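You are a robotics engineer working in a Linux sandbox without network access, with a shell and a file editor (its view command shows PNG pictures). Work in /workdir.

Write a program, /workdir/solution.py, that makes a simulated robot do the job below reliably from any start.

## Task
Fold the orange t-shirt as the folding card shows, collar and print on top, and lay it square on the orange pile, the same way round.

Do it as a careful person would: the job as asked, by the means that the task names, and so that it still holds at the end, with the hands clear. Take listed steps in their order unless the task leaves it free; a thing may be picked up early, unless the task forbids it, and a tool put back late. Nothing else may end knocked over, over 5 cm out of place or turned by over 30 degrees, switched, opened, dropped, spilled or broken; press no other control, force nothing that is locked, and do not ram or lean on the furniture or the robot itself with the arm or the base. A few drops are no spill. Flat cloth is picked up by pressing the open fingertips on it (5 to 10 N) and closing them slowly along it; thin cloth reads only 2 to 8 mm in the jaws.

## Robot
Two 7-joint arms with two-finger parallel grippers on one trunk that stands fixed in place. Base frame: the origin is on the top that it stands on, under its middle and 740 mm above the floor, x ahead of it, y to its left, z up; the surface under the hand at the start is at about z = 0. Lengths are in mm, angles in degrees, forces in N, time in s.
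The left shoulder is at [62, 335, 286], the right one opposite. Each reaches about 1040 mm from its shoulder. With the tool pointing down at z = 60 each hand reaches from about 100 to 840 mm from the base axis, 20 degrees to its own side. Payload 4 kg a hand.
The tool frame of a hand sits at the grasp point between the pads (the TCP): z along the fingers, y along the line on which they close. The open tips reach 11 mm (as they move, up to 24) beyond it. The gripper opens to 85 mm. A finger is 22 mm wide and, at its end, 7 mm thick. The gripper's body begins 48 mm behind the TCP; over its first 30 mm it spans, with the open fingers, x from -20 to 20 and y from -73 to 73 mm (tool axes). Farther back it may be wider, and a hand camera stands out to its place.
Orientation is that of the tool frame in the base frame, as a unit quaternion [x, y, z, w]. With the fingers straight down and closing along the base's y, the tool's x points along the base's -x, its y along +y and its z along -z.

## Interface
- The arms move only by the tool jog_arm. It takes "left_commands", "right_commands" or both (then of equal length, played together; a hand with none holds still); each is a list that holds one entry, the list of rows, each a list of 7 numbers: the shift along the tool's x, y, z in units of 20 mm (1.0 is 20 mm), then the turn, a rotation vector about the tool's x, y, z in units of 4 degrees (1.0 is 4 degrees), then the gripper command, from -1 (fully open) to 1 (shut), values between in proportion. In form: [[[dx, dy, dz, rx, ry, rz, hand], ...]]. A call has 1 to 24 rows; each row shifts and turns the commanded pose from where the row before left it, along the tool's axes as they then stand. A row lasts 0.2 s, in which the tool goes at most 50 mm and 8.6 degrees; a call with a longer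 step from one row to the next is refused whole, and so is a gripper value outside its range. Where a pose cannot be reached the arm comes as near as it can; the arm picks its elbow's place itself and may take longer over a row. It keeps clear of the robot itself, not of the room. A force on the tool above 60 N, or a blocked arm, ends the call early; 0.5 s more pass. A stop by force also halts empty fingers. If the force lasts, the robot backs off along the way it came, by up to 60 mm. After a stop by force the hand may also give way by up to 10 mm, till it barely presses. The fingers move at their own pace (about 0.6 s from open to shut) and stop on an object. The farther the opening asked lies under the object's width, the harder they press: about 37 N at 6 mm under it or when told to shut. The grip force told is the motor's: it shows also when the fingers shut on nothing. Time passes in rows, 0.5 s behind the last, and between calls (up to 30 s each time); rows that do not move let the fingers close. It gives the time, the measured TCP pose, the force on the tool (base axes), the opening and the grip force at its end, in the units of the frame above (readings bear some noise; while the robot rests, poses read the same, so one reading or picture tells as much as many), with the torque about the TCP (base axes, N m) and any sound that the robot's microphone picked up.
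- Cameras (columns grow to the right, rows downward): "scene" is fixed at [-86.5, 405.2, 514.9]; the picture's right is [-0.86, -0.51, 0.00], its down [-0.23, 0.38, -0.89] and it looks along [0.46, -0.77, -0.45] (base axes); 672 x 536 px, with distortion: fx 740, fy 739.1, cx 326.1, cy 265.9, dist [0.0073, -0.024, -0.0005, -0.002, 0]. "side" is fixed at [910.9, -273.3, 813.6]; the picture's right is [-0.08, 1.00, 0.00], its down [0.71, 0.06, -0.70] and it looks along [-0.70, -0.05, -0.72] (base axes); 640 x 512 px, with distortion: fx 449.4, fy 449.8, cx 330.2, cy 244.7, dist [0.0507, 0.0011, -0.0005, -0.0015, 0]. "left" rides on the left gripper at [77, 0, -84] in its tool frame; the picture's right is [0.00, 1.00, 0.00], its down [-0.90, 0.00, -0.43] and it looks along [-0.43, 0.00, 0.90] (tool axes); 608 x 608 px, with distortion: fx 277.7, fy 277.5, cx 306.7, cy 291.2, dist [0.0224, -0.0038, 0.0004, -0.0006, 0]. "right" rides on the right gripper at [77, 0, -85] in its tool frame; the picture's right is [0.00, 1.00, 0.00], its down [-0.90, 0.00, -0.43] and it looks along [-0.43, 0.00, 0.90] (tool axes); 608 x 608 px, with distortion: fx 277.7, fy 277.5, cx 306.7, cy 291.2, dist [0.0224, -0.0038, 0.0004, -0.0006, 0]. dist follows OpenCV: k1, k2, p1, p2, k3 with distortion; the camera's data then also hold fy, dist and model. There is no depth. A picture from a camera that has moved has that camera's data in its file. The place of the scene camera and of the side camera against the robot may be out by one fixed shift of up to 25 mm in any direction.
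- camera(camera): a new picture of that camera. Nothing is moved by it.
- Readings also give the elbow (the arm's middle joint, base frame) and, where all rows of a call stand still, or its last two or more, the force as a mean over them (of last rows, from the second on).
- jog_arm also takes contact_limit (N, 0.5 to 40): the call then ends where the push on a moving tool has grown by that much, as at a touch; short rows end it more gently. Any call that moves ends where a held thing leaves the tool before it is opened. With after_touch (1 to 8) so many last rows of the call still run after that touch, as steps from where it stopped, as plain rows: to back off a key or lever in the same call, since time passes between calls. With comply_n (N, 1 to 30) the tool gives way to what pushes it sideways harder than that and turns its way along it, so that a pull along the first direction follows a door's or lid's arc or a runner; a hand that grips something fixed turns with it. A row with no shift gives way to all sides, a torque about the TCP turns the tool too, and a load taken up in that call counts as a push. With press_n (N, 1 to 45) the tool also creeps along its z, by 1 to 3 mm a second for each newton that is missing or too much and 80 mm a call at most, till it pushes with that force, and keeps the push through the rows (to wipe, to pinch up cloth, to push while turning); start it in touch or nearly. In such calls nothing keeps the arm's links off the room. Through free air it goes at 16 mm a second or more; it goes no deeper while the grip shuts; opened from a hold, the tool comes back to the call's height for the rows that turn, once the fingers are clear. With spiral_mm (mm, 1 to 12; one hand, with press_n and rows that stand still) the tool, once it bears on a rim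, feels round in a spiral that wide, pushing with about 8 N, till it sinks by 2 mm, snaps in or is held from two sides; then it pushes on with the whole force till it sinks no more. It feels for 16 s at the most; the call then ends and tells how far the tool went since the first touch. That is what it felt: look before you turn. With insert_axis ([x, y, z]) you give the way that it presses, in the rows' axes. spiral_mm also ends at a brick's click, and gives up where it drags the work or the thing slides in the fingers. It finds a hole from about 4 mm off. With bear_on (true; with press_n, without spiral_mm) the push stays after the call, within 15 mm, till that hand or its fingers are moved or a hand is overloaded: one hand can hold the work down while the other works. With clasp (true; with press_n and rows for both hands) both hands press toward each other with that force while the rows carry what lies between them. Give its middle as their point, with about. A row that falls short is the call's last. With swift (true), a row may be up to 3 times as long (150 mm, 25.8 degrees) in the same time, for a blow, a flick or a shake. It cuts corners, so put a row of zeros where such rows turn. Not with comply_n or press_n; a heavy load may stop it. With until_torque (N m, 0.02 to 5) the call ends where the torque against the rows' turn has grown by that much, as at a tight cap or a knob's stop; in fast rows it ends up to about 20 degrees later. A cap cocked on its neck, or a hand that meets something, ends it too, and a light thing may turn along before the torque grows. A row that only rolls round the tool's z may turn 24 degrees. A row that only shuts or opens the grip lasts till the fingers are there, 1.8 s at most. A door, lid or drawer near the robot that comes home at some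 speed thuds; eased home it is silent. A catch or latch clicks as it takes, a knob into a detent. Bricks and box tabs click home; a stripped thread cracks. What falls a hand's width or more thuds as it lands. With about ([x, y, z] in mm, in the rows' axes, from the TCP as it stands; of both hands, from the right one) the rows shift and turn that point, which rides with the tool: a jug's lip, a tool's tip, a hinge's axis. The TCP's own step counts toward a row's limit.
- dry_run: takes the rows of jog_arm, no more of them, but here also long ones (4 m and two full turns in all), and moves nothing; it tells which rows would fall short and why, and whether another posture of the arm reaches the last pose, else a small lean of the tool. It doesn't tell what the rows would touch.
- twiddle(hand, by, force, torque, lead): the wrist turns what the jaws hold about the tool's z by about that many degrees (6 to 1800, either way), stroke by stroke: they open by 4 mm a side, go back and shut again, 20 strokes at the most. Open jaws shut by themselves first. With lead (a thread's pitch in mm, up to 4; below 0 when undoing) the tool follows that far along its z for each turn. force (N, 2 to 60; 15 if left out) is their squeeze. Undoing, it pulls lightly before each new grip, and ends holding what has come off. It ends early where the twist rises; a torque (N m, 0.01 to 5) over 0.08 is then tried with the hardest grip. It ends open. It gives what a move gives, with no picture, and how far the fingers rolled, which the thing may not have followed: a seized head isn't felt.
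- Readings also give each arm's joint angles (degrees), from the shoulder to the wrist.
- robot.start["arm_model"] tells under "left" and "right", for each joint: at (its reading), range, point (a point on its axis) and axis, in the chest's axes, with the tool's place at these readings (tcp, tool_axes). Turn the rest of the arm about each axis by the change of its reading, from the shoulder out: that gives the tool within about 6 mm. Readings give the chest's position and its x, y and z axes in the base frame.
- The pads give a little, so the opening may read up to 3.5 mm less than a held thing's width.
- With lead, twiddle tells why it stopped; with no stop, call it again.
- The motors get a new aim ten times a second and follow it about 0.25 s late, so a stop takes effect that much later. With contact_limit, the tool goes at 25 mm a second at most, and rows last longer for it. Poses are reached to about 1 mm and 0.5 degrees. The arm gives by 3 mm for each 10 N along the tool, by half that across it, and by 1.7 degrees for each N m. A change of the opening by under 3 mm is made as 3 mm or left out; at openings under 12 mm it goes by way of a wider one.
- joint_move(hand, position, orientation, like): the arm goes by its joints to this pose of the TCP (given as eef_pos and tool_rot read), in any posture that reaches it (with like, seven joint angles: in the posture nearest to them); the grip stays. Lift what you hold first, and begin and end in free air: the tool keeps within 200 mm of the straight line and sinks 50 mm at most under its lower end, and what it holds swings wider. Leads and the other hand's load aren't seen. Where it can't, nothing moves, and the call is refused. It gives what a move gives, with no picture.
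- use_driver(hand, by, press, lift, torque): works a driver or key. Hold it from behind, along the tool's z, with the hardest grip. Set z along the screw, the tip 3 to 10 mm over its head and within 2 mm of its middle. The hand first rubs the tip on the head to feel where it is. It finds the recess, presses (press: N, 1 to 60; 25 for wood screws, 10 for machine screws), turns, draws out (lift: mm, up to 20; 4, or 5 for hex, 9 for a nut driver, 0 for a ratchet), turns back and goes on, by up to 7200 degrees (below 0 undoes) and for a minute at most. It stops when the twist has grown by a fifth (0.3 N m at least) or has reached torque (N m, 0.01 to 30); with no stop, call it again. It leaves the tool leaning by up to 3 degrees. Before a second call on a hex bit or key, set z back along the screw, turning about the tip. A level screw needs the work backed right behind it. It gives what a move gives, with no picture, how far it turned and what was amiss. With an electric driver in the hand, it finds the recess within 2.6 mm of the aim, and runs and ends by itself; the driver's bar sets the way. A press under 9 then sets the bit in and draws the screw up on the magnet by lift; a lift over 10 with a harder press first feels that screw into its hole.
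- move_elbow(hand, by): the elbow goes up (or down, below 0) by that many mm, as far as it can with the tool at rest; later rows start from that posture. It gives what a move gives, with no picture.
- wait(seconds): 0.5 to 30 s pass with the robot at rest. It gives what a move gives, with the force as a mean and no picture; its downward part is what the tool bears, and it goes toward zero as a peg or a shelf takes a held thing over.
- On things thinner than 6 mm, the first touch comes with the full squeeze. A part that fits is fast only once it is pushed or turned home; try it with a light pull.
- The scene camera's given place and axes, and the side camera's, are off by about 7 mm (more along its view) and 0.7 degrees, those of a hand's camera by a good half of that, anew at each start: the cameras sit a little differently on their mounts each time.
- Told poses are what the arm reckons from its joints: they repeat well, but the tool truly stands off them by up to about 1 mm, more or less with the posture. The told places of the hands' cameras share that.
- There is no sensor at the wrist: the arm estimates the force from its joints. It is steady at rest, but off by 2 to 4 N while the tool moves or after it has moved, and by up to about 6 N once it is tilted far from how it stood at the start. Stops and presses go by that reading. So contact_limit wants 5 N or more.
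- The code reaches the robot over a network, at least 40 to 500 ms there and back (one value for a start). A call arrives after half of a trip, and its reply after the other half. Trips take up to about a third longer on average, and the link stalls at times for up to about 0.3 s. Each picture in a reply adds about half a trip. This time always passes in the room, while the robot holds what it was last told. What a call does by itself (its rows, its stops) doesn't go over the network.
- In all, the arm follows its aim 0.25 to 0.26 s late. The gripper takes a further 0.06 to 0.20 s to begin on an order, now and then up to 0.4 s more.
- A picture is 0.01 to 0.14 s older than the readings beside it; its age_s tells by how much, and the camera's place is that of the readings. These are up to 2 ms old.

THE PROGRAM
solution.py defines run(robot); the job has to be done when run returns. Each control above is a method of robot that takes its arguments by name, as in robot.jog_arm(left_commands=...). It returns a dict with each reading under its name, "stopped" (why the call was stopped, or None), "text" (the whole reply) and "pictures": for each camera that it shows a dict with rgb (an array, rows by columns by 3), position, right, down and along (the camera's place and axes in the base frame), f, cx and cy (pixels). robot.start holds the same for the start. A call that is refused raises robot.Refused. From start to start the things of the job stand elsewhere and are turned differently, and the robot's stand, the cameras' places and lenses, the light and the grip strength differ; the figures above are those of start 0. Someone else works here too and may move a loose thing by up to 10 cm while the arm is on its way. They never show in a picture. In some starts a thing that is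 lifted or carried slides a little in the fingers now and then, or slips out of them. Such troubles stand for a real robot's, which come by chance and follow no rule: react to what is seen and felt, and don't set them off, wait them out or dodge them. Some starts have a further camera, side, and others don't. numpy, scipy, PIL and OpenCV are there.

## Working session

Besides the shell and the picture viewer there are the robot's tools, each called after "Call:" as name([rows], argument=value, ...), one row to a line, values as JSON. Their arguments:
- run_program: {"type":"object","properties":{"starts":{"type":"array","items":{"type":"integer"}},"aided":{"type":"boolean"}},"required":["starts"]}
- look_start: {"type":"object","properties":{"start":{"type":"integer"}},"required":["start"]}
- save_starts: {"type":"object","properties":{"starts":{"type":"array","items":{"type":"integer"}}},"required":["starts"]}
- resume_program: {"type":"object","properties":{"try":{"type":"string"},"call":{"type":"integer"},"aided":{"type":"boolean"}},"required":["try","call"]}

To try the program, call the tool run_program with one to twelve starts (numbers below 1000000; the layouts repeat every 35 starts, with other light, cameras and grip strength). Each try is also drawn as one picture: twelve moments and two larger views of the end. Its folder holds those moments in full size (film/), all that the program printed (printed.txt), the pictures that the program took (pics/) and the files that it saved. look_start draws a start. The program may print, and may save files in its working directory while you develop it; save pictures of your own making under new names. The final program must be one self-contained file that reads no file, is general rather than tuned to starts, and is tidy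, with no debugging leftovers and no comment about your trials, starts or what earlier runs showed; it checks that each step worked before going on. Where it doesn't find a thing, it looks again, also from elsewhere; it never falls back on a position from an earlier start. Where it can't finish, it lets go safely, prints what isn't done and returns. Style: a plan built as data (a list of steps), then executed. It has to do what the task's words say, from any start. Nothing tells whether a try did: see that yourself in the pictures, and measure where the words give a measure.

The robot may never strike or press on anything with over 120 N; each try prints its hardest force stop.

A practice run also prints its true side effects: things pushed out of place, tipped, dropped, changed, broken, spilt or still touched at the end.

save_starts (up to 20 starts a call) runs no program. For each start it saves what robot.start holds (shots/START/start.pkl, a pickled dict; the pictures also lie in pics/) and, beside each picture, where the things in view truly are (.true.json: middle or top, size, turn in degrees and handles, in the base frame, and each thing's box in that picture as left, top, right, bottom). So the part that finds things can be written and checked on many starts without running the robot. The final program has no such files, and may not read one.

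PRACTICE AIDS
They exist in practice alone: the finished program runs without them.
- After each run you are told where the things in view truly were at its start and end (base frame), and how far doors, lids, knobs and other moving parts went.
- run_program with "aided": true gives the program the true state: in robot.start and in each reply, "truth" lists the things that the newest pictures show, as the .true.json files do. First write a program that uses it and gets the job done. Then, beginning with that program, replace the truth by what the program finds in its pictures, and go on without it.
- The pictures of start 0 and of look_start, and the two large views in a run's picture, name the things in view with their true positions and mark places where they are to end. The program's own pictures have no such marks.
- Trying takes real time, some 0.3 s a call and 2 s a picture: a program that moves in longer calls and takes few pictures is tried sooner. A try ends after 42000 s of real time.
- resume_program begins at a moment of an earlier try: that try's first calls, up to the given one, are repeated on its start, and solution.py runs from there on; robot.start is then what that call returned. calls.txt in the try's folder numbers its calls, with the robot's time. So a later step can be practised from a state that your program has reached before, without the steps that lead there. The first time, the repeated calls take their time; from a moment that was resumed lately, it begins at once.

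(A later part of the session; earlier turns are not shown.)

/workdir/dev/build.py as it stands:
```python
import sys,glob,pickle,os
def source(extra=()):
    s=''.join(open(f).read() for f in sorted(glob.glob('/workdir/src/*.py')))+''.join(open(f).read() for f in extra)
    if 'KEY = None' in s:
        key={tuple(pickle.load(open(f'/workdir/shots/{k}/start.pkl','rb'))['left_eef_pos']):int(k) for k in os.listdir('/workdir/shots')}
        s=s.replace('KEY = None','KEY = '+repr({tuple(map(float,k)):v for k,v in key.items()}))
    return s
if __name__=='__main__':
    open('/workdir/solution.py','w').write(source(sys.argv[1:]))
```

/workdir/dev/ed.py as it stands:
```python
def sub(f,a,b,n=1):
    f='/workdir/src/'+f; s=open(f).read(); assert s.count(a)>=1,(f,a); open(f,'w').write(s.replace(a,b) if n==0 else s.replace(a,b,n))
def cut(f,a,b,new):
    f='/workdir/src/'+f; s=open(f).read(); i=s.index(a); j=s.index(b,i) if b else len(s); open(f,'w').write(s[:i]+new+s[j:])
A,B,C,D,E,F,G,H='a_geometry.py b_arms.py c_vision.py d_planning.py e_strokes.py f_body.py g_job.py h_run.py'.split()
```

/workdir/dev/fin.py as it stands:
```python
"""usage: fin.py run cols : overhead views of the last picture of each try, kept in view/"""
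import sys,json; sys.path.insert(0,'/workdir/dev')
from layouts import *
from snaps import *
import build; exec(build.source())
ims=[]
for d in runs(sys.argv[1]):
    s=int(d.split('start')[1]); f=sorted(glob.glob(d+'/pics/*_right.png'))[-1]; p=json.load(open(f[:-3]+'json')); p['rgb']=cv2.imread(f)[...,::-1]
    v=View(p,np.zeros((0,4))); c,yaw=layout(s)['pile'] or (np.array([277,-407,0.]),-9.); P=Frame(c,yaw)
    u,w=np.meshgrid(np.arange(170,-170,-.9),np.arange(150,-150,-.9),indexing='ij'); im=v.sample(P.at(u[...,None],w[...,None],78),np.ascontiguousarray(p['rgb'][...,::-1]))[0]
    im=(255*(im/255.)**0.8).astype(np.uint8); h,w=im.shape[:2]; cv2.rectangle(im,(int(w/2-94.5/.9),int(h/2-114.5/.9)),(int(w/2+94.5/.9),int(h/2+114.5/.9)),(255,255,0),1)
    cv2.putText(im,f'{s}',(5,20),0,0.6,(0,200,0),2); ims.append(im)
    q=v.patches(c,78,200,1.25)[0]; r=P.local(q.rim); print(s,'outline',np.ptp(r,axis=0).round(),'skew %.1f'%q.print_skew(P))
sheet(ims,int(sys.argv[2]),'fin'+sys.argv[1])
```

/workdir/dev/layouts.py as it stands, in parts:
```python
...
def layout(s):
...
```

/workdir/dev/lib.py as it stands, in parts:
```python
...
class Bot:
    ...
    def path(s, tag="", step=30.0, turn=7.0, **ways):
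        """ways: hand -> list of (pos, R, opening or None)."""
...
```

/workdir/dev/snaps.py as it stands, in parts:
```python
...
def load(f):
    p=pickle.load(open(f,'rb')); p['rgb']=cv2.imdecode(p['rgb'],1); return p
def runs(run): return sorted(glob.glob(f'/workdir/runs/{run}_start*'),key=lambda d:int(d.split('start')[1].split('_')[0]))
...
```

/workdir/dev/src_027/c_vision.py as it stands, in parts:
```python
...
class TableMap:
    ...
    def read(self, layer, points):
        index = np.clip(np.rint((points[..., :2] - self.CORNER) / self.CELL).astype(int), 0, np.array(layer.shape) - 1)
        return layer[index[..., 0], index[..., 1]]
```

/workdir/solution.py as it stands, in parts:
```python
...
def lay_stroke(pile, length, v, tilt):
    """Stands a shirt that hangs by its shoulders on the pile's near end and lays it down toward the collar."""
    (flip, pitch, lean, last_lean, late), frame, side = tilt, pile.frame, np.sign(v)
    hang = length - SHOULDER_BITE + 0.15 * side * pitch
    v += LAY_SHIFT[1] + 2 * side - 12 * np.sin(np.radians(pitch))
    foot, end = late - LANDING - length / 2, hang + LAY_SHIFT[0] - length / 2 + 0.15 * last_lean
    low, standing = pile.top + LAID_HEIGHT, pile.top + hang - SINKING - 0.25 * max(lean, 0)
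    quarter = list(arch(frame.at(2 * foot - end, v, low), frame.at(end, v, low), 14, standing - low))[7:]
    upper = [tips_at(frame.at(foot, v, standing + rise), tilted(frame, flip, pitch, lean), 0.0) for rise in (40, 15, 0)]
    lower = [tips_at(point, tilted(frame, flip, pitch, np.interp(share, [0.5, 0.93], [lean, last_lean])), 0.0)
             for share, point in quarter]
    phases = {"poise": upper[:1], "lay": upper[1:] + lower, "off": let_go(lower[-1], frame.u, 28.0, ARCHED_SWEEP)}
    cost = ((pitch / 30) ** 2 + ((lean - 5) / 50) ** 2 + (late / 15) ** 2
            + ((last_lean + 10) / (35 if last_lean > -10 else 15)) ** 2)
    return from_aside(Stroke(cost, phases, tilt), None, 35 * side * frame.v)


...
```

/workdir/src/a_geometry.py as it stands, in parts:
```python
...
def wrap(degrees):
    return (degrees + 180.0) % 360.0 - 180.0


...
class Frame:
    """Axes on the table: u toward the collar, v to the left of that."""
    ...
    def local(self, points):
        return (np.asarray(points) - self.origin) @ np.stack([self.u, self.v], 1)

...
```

Call:
run_program(starts=[176,177,178,182,183,186,189,193,196,198,201,204])

```text
start 176: the program ran to its end; ended at 305 s after 117 calls; force stops 0; side effects: none; picture: runs/031_start176/film.png
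truly, at the start (base frame, mm): orange t-shirt middle [384.0, 25.0, 2.0], its own corners (two of the hem, then the upper outer ends) [[170.0, -164.0, 2.0], [137.0, 168.0, 2.0], [474.0, 287.0, 3.0], [523.0, -215.0, 3.0]], the middle of its top edge [586.0, 44.0, 2.0], 100% lying open; folded orange t-shirt middle [357.0, -449.0, 52.0], turned -118.0 degrees; folded orange t-shirt middle [362.0, -443.0, 31.0], turned -117.0 degrees; tissue carton middle [680.0, 470.0, 40.0], turned -95.0 degrees; folded orange t-shirt middle [354.0, -446.0, 10.0], turned -119.0 degrees; folding card middle [642.0, -534.0, 133.0], turned -88.0 degrees
truly, at the end (base frame, mm): orange t-shirt middle [357.0, -444.0, 75.0], its own corners (two of the hem, then the upper outer ends) [[466.0, -461.0, 72.0], [430.0, -505.0, 77.0], [400.0, -411.0, 72.0], [355.0, -500.0, 77.0]], the middle of its top edge [449.0, -489.0, 79.0], 26% lying open; folded orange t-shirt middle [357.0, -449.0, 52.0], turned -118.0 degrees; folded orange t-shirt middle [362.0, -443.0, 31.0], turned -117.0 degrees; folded orange t-shirt middle [354.0, -446.0, 10.0], turned -119.0 degrees
The shirt lies folded on its pile.

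start 177: the program ran to its end; ended at 334 s after 123 calls; force stops 0; side effects: none; picture: runs/031_start177/film.png
truly, at the start (base frame, mm): orange t-shirt middle [364.0, -50.0, 2.0], its own corners (two of the hem, then the upper outer ends) [[112.0, -183.0, 2.0], [157.0, 146.0, 2.0], [512.0, 184.0, 3.0], [444.0, -316.0, 3.0]], the middle of its top edge [565.0, -77.0, 2.0], 100% lying open; folding card middle [554.0, -590.0, 133.0], turned -93.0 degrees; folded orange t-shirt middle [160.0, -528.0, 52.0], turned -97.0 degrees; folded orange t-shirt middle [166.0, -529.0, 31.0], turned -96.0 degrees; folded orange t-shirt middle [160.0, -536.0, 10.0], turned -99.0 degrees; tissue carton middle [630.0, 370.0, 40.0], turned -95.0 degrees
truly, at the end (base frame, mm): orange t-shirt middle [161.0, -528.0, 75.0], its own corners (two of the hem, then the upper outer ends) [[257.0, -515.0, 79.0], [254.0, -561.0, 75.0], [192.0, -471.0, 73.0], [178.0, -579.0, 76.0]], the middle of its top edge [264.0, -537.0, 70.0], 24% lying open; folded orange t-shirt middle [160.0, -528.0, 52.0], turned -97.0 degrees; folded orange t-shirt middle [166.0, -529.0, 31.0], turned -96.0 degrees; folded orange t-shirt middle [160.0, -536.0, 10.0], turned -99.0 degrees
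The shirt lies folded on its pile.

start 178: the program ran to its end; ended at 290 s after 128 calls; force stops 0; side effects: none; picture: runs/031_start178/film.png
truly, at the start (base frame, mm): orange t-shirt middle [339.0, 25.0, 2.0], its own corners (two of the hem, then the upper outer ends) [[262.0, -250.0, 2.0], [54.0, 10.0, 2.0], [271.0, 293.0, 3.0], [586.0, -101.0, 3.0]], the middle of its top edge [498.0, 151.0, 2.0], 100% lying open; folded orange t-shirt middle [528.0, -450.0, 52.0], turned -73.0 degrees; folded orange t-shirt middle [527.0, -442.0, 31.0], turned -72.0 degrees; folded orange t-shirt middle [524.0, -450.0, 10.0], turned -74.0 degrees; folding card middle [866.0, -286.0, 133.0], turned -40.0 degrees
truly, at the end (base frame, mm): orange t-shirt middle [521.0, -446.0, 76.0], its own corners (two of the hem, then the upper outer ends) [[604.0, -386.0, 71.0], [614.0, -446.0, 74.0], [536.0, -391.0, 77.0], [559.0, -486.0, 79.0]], the middle of its top edge [617.0, -411.0, 74.0], 25% lying open; folded orange t-shirt middle [528.0, -450.0, 52.0], turned -73.0 degrees; tissue carton middle [184.0, 495.0, 40.0], turned -50.0 degrees; folded orange t-shirt middle [527.0, -442.0, 31.0], turned -72.0 degrees; folded orange t-shirt middle [524.0, -450.0, 10.0], turned -74.0 degrees
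The shirt lies folded on its pile.

start 182: the program ran to its end; ended at 294 s after 124 calls; force stops 0; side effects: none; picture: runs/031_start182/film.png
truly, at the start (base frame, mm): orange t-shirt middle [294.0, 18.0, 2.0], its own corners (two of the hem, then the upper outer ends) [[328.0, -266.0, 2.0], [36.0, -105.0, 2.0], [128.0, 240.0, 3.0], [570.0, -3.0, 3.0]], the middle of its top edge [391.0, 195.0, 2.0], 100% lying open; folded orange t-shirt middle [532.0, -405.0, 52.0], turned -41.0 degrees; folded orange t-shirt middle [531.0, -393.0, 31.0], turned -40.0 degrees; folded orange t-shirt middle [533.0, -402.0, 10.0], turned -42.0 degrees; folding card middle [819.0, -191.0, 133.0], turned -43.0 degrees
truly, at the end (base frame, mm): orange t-shirt middle [531.0, -408.0, 73.0], its own corners (two of the hem, then the upper outer ends) [[568.0, -295.0, 73.0], [623.0, -355.0, 72.0], [527.0, -362.0, 75.0], [574.0, -413.0, 75.0]], the middle of its top edge [595.0, -335.0, 68.0], 26% lying open; folded orange t-shirt middle [532.0, -405.0, 52.0], turned -41.0 degrees; tissue carton middle [184.0, 495.0, 40.0], turned -50.0 degrees; folded orange t-shirt middle [531.0, -393.0, 31.0], turned -40.0 degrees; folded orange t-shirt middle [533.0, -402.0, 10.0], turned -42.0 degrees
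The shirt lies folded on its pile.

start 183: the program ran to its end; ended at 291 s after 117 calls; force stops 0; side effects: none; picture: runs/031_start183/film.png
truly, at the start (base frame, mm): orange t-shirt middle [380.0, -46.0, 2.0], its own corners (two of the hem, then the upper outer ends) [[119.0, -162.0, 2.0], [187.0, 164.0, 2.0], [544.0, 177.0, 3.0], [441.0, -317.0, 3.0]], the middle of its top edge [579.0, -87.0, 2.0], 100% lying open; folded orange t-shirt middle [188.0, -517.0, 52.0], turned -97.0 degrees; tissue carton middle [630.0, 370.0, 40.0], turned -95.0 degrees; folded orange t-shirt middle [193.0, -517.0, 31.0], turned -96.0 degrees; folding card middle [577.0, -629.0, 133.0], turned -87.0 degrees; folded orange t-shirt middle [187.0, -524.0, 10.0], turned -98.0 degrees
truly, at the end (base frame, mm): orange t-shirt middle [187.0, -514.0, 73.0], its own corners (two of the hem, then the upper outer ends) [[291.0, -497.0, 75.0], [275.0, -546.0, 76.0], [223.0, -462.0, 72.0], [209.0, -566.0, 77.0]], the middle of its top edge [291.0, -529.0, 71.0], 26% lying open; folded orange t-shirt middle [188.0, -517.0, 52.0], turned -97.0 degrees; folded orange t-shirt middle [193.0, -517.0, 31.0], turned -96.0 degrees; folded orange t-shirt middle [187.0, -524.0, 10.0], turned -98.0 degrees
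The shirt lies folded on its pile.

start 186: the program ran to its end; ended at 294 s after 121 calls; force stops 0; side effects: none; picture: runs/031_start186/film.png
truly, at the start (base frame, mm): orange t-shirt middle [290.0, -15.0, 2.0], its own corners (two of the hem, then the upper outer ends) [[298.0, -300.0, 2.0], [22.0, -114.0, 2.0], [145.0, 221.0, 3.0], [563.0, -62.0, 3.0]], the middle of its top edge [403.0, 153.0, 2.0], 100% lying open; folded orange t-shirt middle [510.0, -351.0, 52.0], turned -20.0 degrees; folded orange t-shirt middle [511.0, -348.0, 31.0], turned -19.0 degrees; folded orange t-shirt middle [514.0, -355.0, 10.0], turned -21.0 degrees; folding card middle [848.0, -252.0, 133.0], turned -45.0 degrees
truly, at the end (base frame, mm): orange t-shirt middle [505.0, -356.0, 73.0], its own corners (two of the hem, then the upper outer ends) [[510.0, -243.0, 73.0], [561.0, -287.0, 71.0], [471.0, -311.0, 73.0], [554.0, -349.0, 77.0]], the middle of its top edge [541.0, -258.0, 70.0], 28% lying open; folded orange t-shirt middle [510.0, -351.0, 52.0], turned -20.0 degrees; tissue carton middle [184.0, 495.0, 40.0], turned -50.0 degrees; folded orange t-shirt middle [511.0, -348.0, 31.0], turned -19.0 degrees; folded orange t-shirt middle [514.0, -355.0, 10.0], turned -21.0 degrees
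The shirt lies folded on its pile.

start 189: the program ran to its end; ended at 334 s after 126 calls; force stops 0; side effects: none; picture: runs/031_start189/film.png
truly, at the start (base frame, mm): orange t-shirt middle [348.0, -7.0, 2.0], its own corners (two of the hem, then the upper outer ends) [[294.0, -287.0, 2.0], [65.0, -45.0, 2.0], [259.0, 255.0, 3.0], [605.0, -112.0, 3.0]], the middle of its top edge [496.0, 132.0, 2.0], 100% lying open; folded orange t-shirt middle [440.0, -351.0, 52.0], turned -54.0 degrees; folded orange t-shirt middle [445.0, -349.0, 31.0], turned -53.0 degrees; folded orange t-shirt middle [445.0, -358.0, 10.0], turned -56.0 degrees; folding card middle [827.0, -222.0, 133.0], turned -53.0 degrees
truly, at the end (base frame, mm): orange t-shirt middle [434.0, -357.0, 74.0], its own corners (two of the hem, then the upper outer ends) [[491.0, -265.0, 72.0], [535.0, -324.0, 72.0], [426.0, -307.0, 83.0], [485.0, -386.0, 76.0]], the middle of its top edge [507.0, -300.0, 68.0], 26% lying open; folded orange t-shirt middle [440.0, -351.0, 52.0], turned -54.0 degrees; tissue carton middle [184.0, 495.0, 40.0], turned -50.0 degrees; folded orange t-shirt middle [445.0, -349.0, 31.0], turned -53.0 degrees; folded orange t-shirt middle [445.0, -358.0, 10.0], turned -56.0 degrees
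The shirt lies folded on its pile.

start 193: the program ran to its end; ended at 320 s after 126 calls; force stops 0; side effects: none; picture: runs/031_start193/film.png
truly, at the start (base frame, mm): orange t-shirt middle [460.0, -86.0, 2.0], its own corners (two of the hem, then the upper outer ends) [[260.0, -290.0, 2.0], [204.0, 39.0, 2.0], [530.0, 182.0, 3.0], [616.0, -315.0, 3.0]], the middle of its top edge [660.0, -52.0, 2.0], 100% lying open; folded orange t-shirt middle [277.0, -466.0, 52.0], turned -116.0 degrees; folded orange t-shirt middle [282.0, -461.0, 31.0], turned -115.0 degrees; folded orange t-shirt middle [274.0, -463.0, 10.0], turned -117.0 degrees; folding card middle [653.0, -601.0, 133.0], turned -91.0 degrees
truly, at the end (base frame, mm): orange t-shirt middle [274.0, -460.0, 75.0], its own corners (two of the hem, then the upper outer ends) [[377.0, -471.0, 73.0], [343.0, -540.0, 73.0], [315.0, -422.0, 72.0], [269.0, -515.0, 78.0]], the middle of its top edge [362.0, -507.0, 69.0], 25% lying open; folded orange t-shirt middle [277.0, -466.0, 52.0], turned -116.0 degrees; folded orange t-shirt middle [282.0, -461.0, 31.0], turned -115.0 degrees; folded orange t-shirt middle [274.0, -463.0, 10.0], turned -117.0 degrees
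The shirt lies folded on its pile.

start 196: the program ran to its end; ended at 296 s after 125 calls; force stops 0; side effects: none; picture: runs/031_start196/film.png
truly, at the start (base frame, mm): orange t-shirt middle [307.0, -17.0, 2.0], its own corners (two of the hem, then the upper outer ends) [[299.0, -302.0, 2.0], [34.0, -100.0, 2.0], [176.0, 227.0, 3.0], [577.0, -79.0, 3.0]], the middle of its top edge [430.0, 144.0, 2.0], 100% lying open; folded orange t-shirt middle [449.0, -402.0, 52.0], turned -17.0 degrees; folded orange t-shirt middle [449.0, -399.0, 31.0], turned -16.0 degrees; folded orange t-shirt middle [454.0, -406.0, 10.0], turned -19.0 degrees; folding card middle [868.0, -284.0, 133.0], turned -42.0 degrees
truly, at the end (base frame, mm): orange t-shirt middle [448.0, -411.0, 74.0], its own corners (two of the hem, then the upper outer ends) [[437.0, -304.0, 72.0], [499.0, -319.0, 76.0], [398.0, -375.0, 73.0], [508.0, -403.0, 76.0]], the middle of its top edge [473.0, -313.0, 69.0], 27% lying open; folded orange t-shirt middle [449.0, -402.0, 52.0], turned -17.0 degrees; tissue carton middle [184.0, 495.0, 40.0], turned -50.0 degrees; folded orange t-shirt middle [449.0, -399.0, 31.0], turned -16.0 degrees; folded orange t-shirt middle [454.0, -406.0, 10.0], turned -19.0 degrees
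The shirt lies folded on its pile.

start 198: the program ran to its end; ended at 366 s after 127 calls; force stops 0; side effects: none; picture: runs/031_start198/film.png
truly, at the start (base frame, mm): orange t-shirt middle [343.0, 41.0, 2.0], its own corners (two of the hem, then the upper outer ends) [[267.0, -234.0, 2.0], [58.0, 25.0, 2.0], [274.0, 309.0, 3.0], [590.0, -84.0, 3.0]], the middle of its top edge [501.0, 168.0, 2.0], 100% lying open; folded orange t-shirt middle [504.0, -470.0, 52.0], turned -29.0 degrees; folded orange t-shirt middle [502.0, -461.0, 31.0], turned -28.0 degrees; folded orange t-shirt middle [503.0, -467.0, 10.0], turned -31.0 degrees
truly, at the end (base frame, mm): orange t-shirt middle [503.0, -465.0, 74.0], its own corners (two of the hem, then the upper outer ends) [[524.0, -366.0, 72.0], [576.0, -407.0, 76.0], [471.0, -417.0, 76.0], [560.0, -461.0, 76.0]], the middle of its top edge [557.0, -382.0, 69.0], 26% lying open; folded orange t-shirt middle [504.0, -470.0, 52.0], turned -29.0 degrees; tissue carton middle [184.0, 495.0, 40.0], turned -50.0 degrees; folded orange t-shirt middle [502.0, -461.0, 31.0], turned -28.0 degrees; folded orange t-shirt middle [503.0, -467.0, 10.0], turned -31.0 degrees
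The shirt lies folded on its pile.

start 201: the program ran to its end; ended at 320 s after 128 calls; force stops 0; side effects: none; picture: runs/031_start201/film.png
truly, at the start (base frame, mm): orange t-shirt middle [333.0, -84.0, 2.0], its own corners (two of the hem, then the upper outer ends) [[80.0, -215.0, 2.0], [128.0, 114.0, 2.0], [483.0, 149.0, 3.0], [410.0, -350.0, 3.0]], the middle of its top edge [534.0, -113.0, 2.0], 100% lying open; folding card middle [589.0, -565.0, 133.0], turned -94.0 degrees; tissue carton middle [630.0, 370.0, 40.0], turned -95.0 degrees; folded orange t-shirt middle [157.0, -519.0, 52.0], turned -71.0 degrees; folded orange t-shirt middle [161.0, -514.0, 31.0], turned -70.0 degrees
truly, at the end (base frame, mm): orange t-shirt middle [156.0, -522.0, 75.0], its own corners (two of the hem, then the upper outer ends) [[229.0, -445.0, 72.0], [252.0, -509.0, 77.0], [159.0, -465.0, 71.0], [188.0, -563.0, 78.0]], the middle of its top edge [231.0, -481.0, 79.0], 27% lying open; folded orange t-shirt middle [157.0, -519.0, 52.0], turned -71.0 degrees; folded orange t-shirt middle [161.0, -514.0, 31.0], turned -70.0 degrees; folded orange t-shirt middle [158.0, -520.0, 10.0], turned -72.0 degrees
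The shirt lies folded on its pile.

start 204: the program ran to its end; ended at 428 s after 155 calls; force stops 0; side effects: none; picture: runs/031_start204/film.png
truly, at the start (base frame, mm): orange t-shirt middle [294.0, -39.0, 2.0], its own corners (two of the hem, then the upper outer ends) [[304.0, -324.0, 2.0], [27.0, -139.0, 2.0], [148.0, 196.0, 3.0], [568.0, -84.0, 3.0]], the middle of its top edge [407.0, 129.0, 2.0], 100% lying open; folded orange t-shirt middle [490.0, -461.0, 52.0], turned -39.0 degrees; folded orange t-shirt middle [487.0, -449.0, 31.0], turned -38.0 degrees; folded orange t-shirt middle [490.0, -458.0, 10.0], turned -40.0 degrees
truly, at the end (base frame, mm): orange t-shirt middle [483.0, -469.0, 74.0], its own corners (two of the hem, then the upper outer ends) [[526.0, -375.0, 72.0], [560.0, -401.0, 80.0], [446.0, -408.0, 77.0], [543.0, -486.0, 76.0]], the middle of its top edge [542.0, -387.0, 72.0], 25% lying open; folded orange t-shirt middle [490.0, -461.0, 52.0], turned -39.0 degrees; tissue carton middle [184.0, 495.0, 40.0], turned -50.0 degrees; folded orange t-shirt middle [487.0, -449.0, 31.0], turned -38.0 degrees; folded orange t-shirt middle [490.0, -458.0, 10.0], turned -40.0 degrees
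The shirt lies folded on its pile.
```

```bash
cd /workdir; export OMP_NUM_THREADS=1; python3 dev/fin.py 031 6
```

```text
176 outline [211. 180.] skew 3.2
177 outline [216. 180.] skew 3.6
178 outline [212. 184.] skew 1.4
182 outline [205. 188.] skew 1.9
183 outline [220. 182.] skew 0.4
186 outline [212. 193.] skew -1.5
189 outline [210. 187.] skew 4.8
193 outline [219. 176.] skew 5.2
196 outline [226. 199.] skew 5.7
198 outline [221. 182.] skew -0.1
201 outline [227. 224.] skew 0.0
204 outline [222. 182.] skew 5.0
```

View /workdir/view/fin031.png

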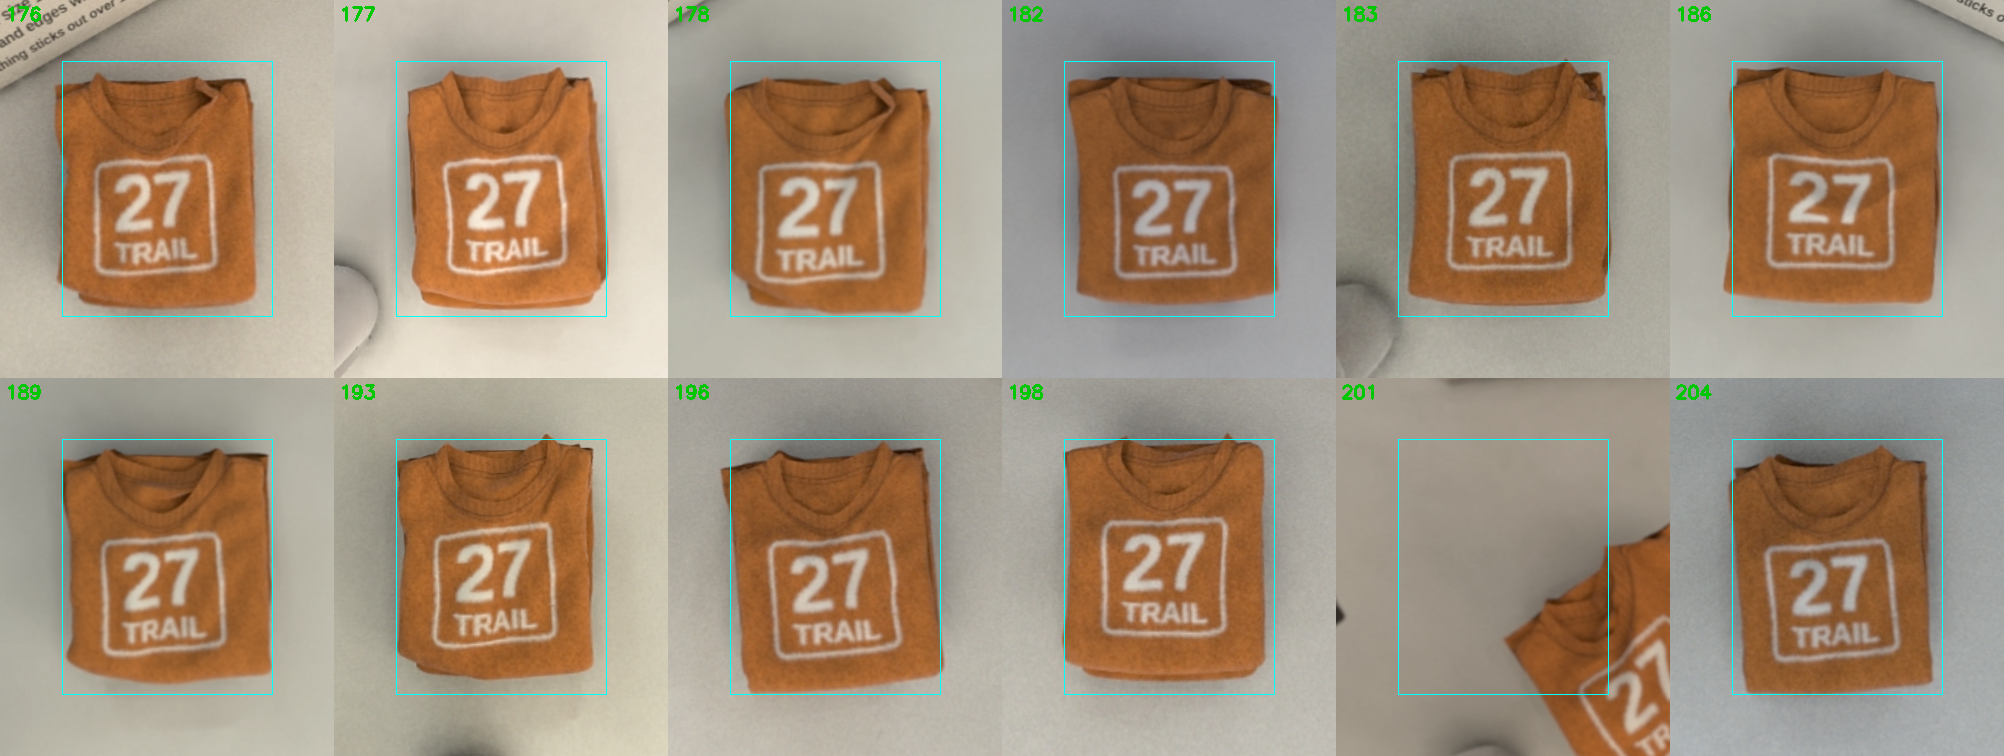

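```bash
cd /workdir; export OMP_NUM_THREADS=1; sed -i 's/or (np.array(\[277,-407,0.\]),-9.)/or {31:(np.array([277,-407,0.]),-9.),26:(np.array([157,-519,0.]),19.)}[s%35]/' dev/fin.py; python3 dev/fin.py 031 6 | grep 201; python3 - <<'EOF'
import cv2,numpy as np
a=cv2.imread('/workdir/view/fin031.png')[378:,1336:1670]; a=cv2.resize(a,None,fx=400/378,fy=400/378,interpolation=cv2.INTER_CUBIC)
b=cv2.imread('/workdir/runs/031_start201/film.png')[600:,60:580]
cv2.imwrite('/workdir/view/b.png',cv2.resize(np.hstack([a,b]),None,fx=1.5,fy=1.5,interpolation=cv2.INTER_CUBIC))
EOF
```

```text
201 outline [221. 197.] skew 9.7
```

View /workdir/view/b.png

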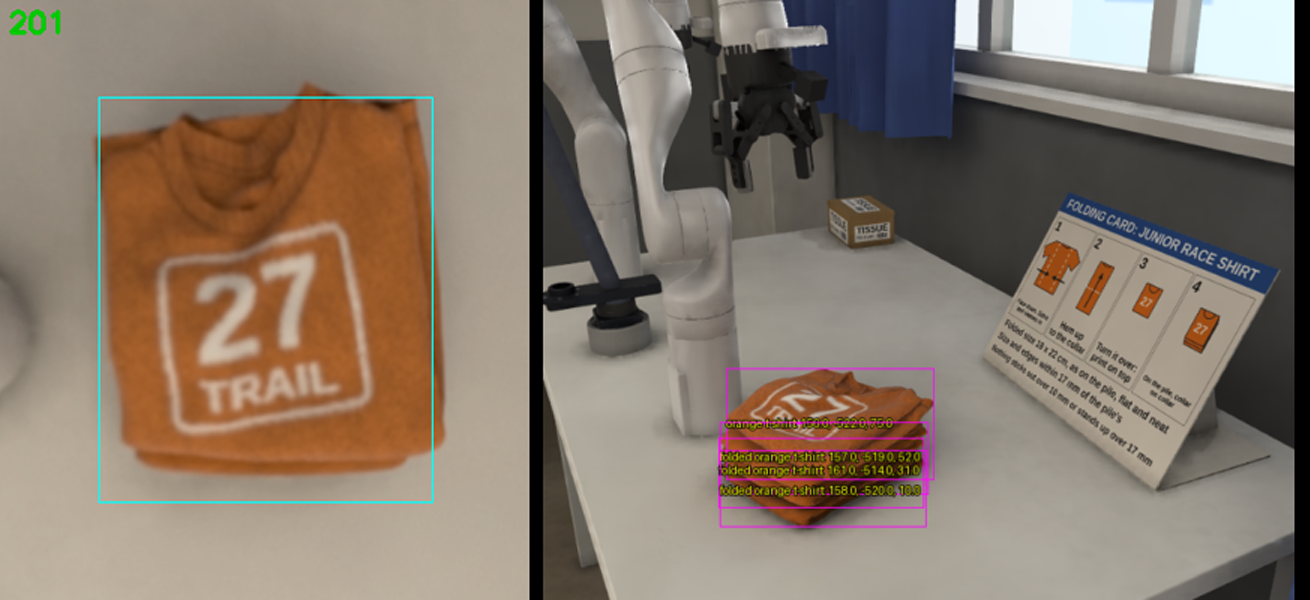

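```bash
cd /workdir; cat > dev/reg.py <<'EOF'
import re,glob,sys,numpy as np
np.set_printoptions(suppress=True,precision=3,linewidth=160)
R=[]
for run in sys.argv[1:]:
  for d in glob.glob(f'/workdir/runs/{run}_start*'):
    log=open(d+'/log.txt').read(); s=int(d.split('start')[1])
    tl=[eval(t) for t in re.findall(r"\((-?1, -?\d+, -?\d+, -?\d+, \d+)\)",log)[-2:]]; st=re.findall(r"STACK(.*)",log)
    if st: R.append([s%35,*tl[0],*tl[1],*map(float,re.findall(r"-?[\d.]+",st[-1]))])
R=np.array(R); names='1 dlast late lpitch rpitch llean rlean'.split()
X=np.c_[np.ones(len(R)),R[:,4]-R[:,9],R[:,5],R[:,2]-24,R[:,7],R[:,3]-30,R[:,8]]
for n,y in (('skew',R[:,17]),('print u',R[:,15]),('print v',R[:,16]),('outline v',(R[:,14]-R[:,12])/2)):
    b=np.linalg.lstsq(X,y,rcond=None)[0]; sd=np.sqrt(((y-X@b)**2).sum()/(len(y)-len(b))); se=sd*np.sqrt(np.diag(np.linalg.inv(X.T@X)))
    print(n,'sd %.1f -> %.1f'%(y.std(),sd),*['%s %.2f(%.1f)'%(k,v,v/e) for k,v,e in zip(names,b,se)])
print(R[np.isin(R[:,0],(2,8,26,1,18,3))][:,[0,2,3,4,5,7,8,9,15,16,17]])
EOF
python3 dev/reg.py 025 026 027
```

```text
skew sd 3.2 -> 3.0 1 -0.34(-0.4) dlast 0.08(1.2) late 0.04(0.5) lpitch -0.12(-2.5) rpitch -0.09(-0.9) llean -0.00(-0.1) rlean -0.03(-0.3)
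print u sd 5.9 -> 5.7 1 -3.04(-1.9) dlast -0.04(-0.3) late -0.14(-1.0) lpitch 0.23(2.5) rpitch -0.27(-1.5) llean 0.04(0.6) rlean 0.19(1.3)
print v sd 6.5 -> 6.2 1 -2.16(-1.2) dlast 0.21(1.6) late -0.04(-0.3) lpitch -0.10(-1.0) rpitch -0.32(-1.7) llean -0.12(-1.8) rlean 0.26(1.6)
outline v sd 3.1 -> 3.0 1 1.01(1.2) dlast 0.02(0.3) late -0.02(-0.3) lpitch 0.00(0.0) rpitch -0.14(-1.6) llean -0.05(-1.5) rlean 0.07(0.9)
[[ 26.   12.   75.   30.   36.    0.    0.  -10.  -14.    7.    1.6]
 [  8.   36.   60.  -10.   24.  -15.    0.  -10.    7.   -4.   -0.8]
 [  1.   24.  -15.  -25.    0.    0.    0.  -10.    0.   -3.    1.8]
 [ 18.   36.    0.  -10.    0.  -15.   15.  -10.   -3.    8.    1. ]
 [  2.   36.   75.   10.   24.    0.    0.  -10.   -7.  -11.    4.8]
 [  3.   36.  -15.  -10.    0.    0.    0.  -10.   -1.    3.    2.6]]
```

```bash
cd /workdir; for r in $(ls runs | cut -c1-3 | sort -u); do f=$(ls -d runs/${r}_*/solution.py | head -1); echo "$r $(ls -d runs/${r}_* | wc -l) $(grep -oh -i "hem_roll=[0-9.]*\|hem_roll\"*: *[0-9.]*\|HEM_ROLL = [0-9., ]*\|shoulder_bite=[0-9.]*\|SHOULDER_BITE = [0-9., ]*\|^T = dict.\{0,110\}" $f | tr '\n' ' ' | cut -c1-200)"; done | sed -n 8,24p; OMP_NUM_THREADS=1 python3 dev/res.py 025 | cut -c1-28 | tr '\n' ';'
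```

```text
013 12 T = dict(hem=22, bite=60, rolls=(5, 8), filled=10, force=7, inset=25, foot=10, short=0, low=12, gap=28, sweep=45, lean 
015 1 T = dict(hem=36, bite=64, rolls=(5, 8), force=7, inset=25, foot=-10, short=14, low=12, gap=28, sweep=45, lean0=5, lean 
016 11 T = dict(hem=36, bite=64, rolls=(5, 8), force=7, inset=25, foot=-10, short=14, low=12, gap=28, sweep=45, lean0=5, lean 
017 1 T = dict(hem=42, bite=68, rolls=(5, 8), inset=25, foot=2, short=10, low=11, gap=28, sweep=45, lean0=5, lean1=-10, line 
018 1 T = dict(hem=42, bite=68, rolls=(5, 8), inset=25, foot=2, short=10, low=11, gap=28, sweep=45, lean0=5, lean1=-10, line 
019 12 T = dict(hem=42, bite=68, rolls=(5, 8), inset=25, foot=2, short=10, low=11, gap=28, sweep=45, lean0=5, lean1=-10, line 
020 1 T = dict(hem=42, bite=68, rolls=(5, 8), inset=25, foot=2, short=10, low=11, gap=28, sweep=45, lean0=5, lean1=-10, line 
021 1 T = dict(hem=42, bite=68, rolls=(5, 8), inset=25, foot=2, short=10, low=11, gap=28, sweep=45, lean0=5, lean1=-10, line 
022 1 T = dict(hem=42, bite=68, rolls=(5, 8), inset=25, foot=2, short=10, low=11, gap=28, sweep=45, lean0=5, lean1=-10, line 
023 12 SHOULDER_BITE = 26.0, 30.0, 68.0   HEM_ROLL = 3.0, 42.0   
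024 1 SHOULDER_BITE = 26.0, 30.0, 68.0   HEM_ROLL = 3.0, 42.0   
025 12 SHOULDER_BITE = 26.0, 30.0, 68.0   HEM_ROLL = 3.0, 42.0   
026 12 SHOULDER_BITE = 26.0, 30.0, 68.0   HEM_ROLL = 3.0, 42.0   
027 12 SHOULDER_BITE = 26.0, 30.0, 68.0   HEM_ROLL = 3.0, 42.0   
028 1 SHOULDER_BITE = 26.0, 30.0, 68.0   HEM_ROLL = 3.0, 42.0   
029 1 SHOULDER_BITE = 26.0, 30.0, 68.0   HEM_ROLL = 3.0, 42.0   
030 1 SHOULDER_BITE = 26.0, 30.0, 68.0   HEM_ROLL = 3.0, 42.0   
71 pk [231,190] top 33.0 ['-;72 pk [232,189] top 33.0 ['1;77 pk [234,182] top 35.0 ['1;78 pk [231,180] top 40.0 ['1;81 pk [238,186] top 32.0 ['1;84 pk [232,188] top 38.0 ['-;88 pk [235,192] top 31.0 ['-;91 pk [234,187] top 29.0 ['1;93 pk [233,183] top 39.0 ['1;95 pk [232,182] top 38.0 ['1;96 pk [228,192] top 37.0 ['1;104 pk [231,182] top 34.0 [';
```

```bash
cd /workdir; export OMP_NUM_THREADS=1; python3 - <<'EOF'
import sys,re; sys.path.insert(0,'/workdir/dev')
from layouts import *
from snaps import *
import build; exec(build.source()); np.set_printoptions(suppress=True,precision=1,linewidth=200)
E=[]
for run in ('025','026','027'):
    for d in runs(run):
        s=int(d.split('start')[1]); L=layout(s)['pile']
        if not L: continue
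        p=pickle.load(open(sorted(glob.glob(d+'/v*.pkl'))[-1],'rb'))['pile']; E.append([*Frame(*L).local(p[0]),wrap(p[1]-L[1]),*p[2],p[3]])
E=np.array(E); print(E.mean(0),E.std(0)); print(E[:,2])
EOF
```

```text
[ -1.    1.    1.3 219.7 179.5  62.2] [0.7 0.8 0.3 0.7 0.6 1.8]
[1.6 1.2 1.4 1.3 1.3 0.9 1.8 1.2 1.3 1.5 1.5 1.7 1.4 0.6 1.5 1.4 1.2 1.2 1.5 1.6 1.3 1.1 1.3 1.5 0.8 0.8 1.8 0.6 1.2 1.4 1.6 0.9 1.2 1.9 1.7]
```

```bash
cd /workdir; cp -r src dev/src_031; cp solution.py dev/final_031.py; cat > /tmp/e.py <<'EOF'
import sys; sys.path.insert(0,'/workdir/dev')
from ed import *
sub(E,'HEM_ROLL = 3.0, 42.0','HEM_ROLL = 3.0, 52.0')
sub(E,'0.25 * max(lean, 0)\n','0.25 * max(lean, side * pitch, 0)\n')
EOF
python3 /tmp/e.py; diff -r src dev/src_031; python3 dev/build.py dev/dbg.py; python3 -c "import ast;ast.parse(open('solution.py').read())"
```

```text
diff -r src/e_strokes.py dev/src_031/e_strokes.py
8c8
< SIDE_ROLL, HEM_ROLL = 3.0, 52.0  # allowances for the cloth that goes round a fold
---
> SIDE_ROLL, HEM_ROLL = 3.0, 42.0  # allowances for the cloth that goes round a fold
103c103
<     low, standing = pile.top + LAID_HEIGHT, pile.top + hang - SINKING - 0.25 * max(lean, side * pitch, 0)
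---
>     low, standing = pile.top + LAID_HEIGHT, pile.top + hang - SINKING - 0.25 * max(lean, 0)
```

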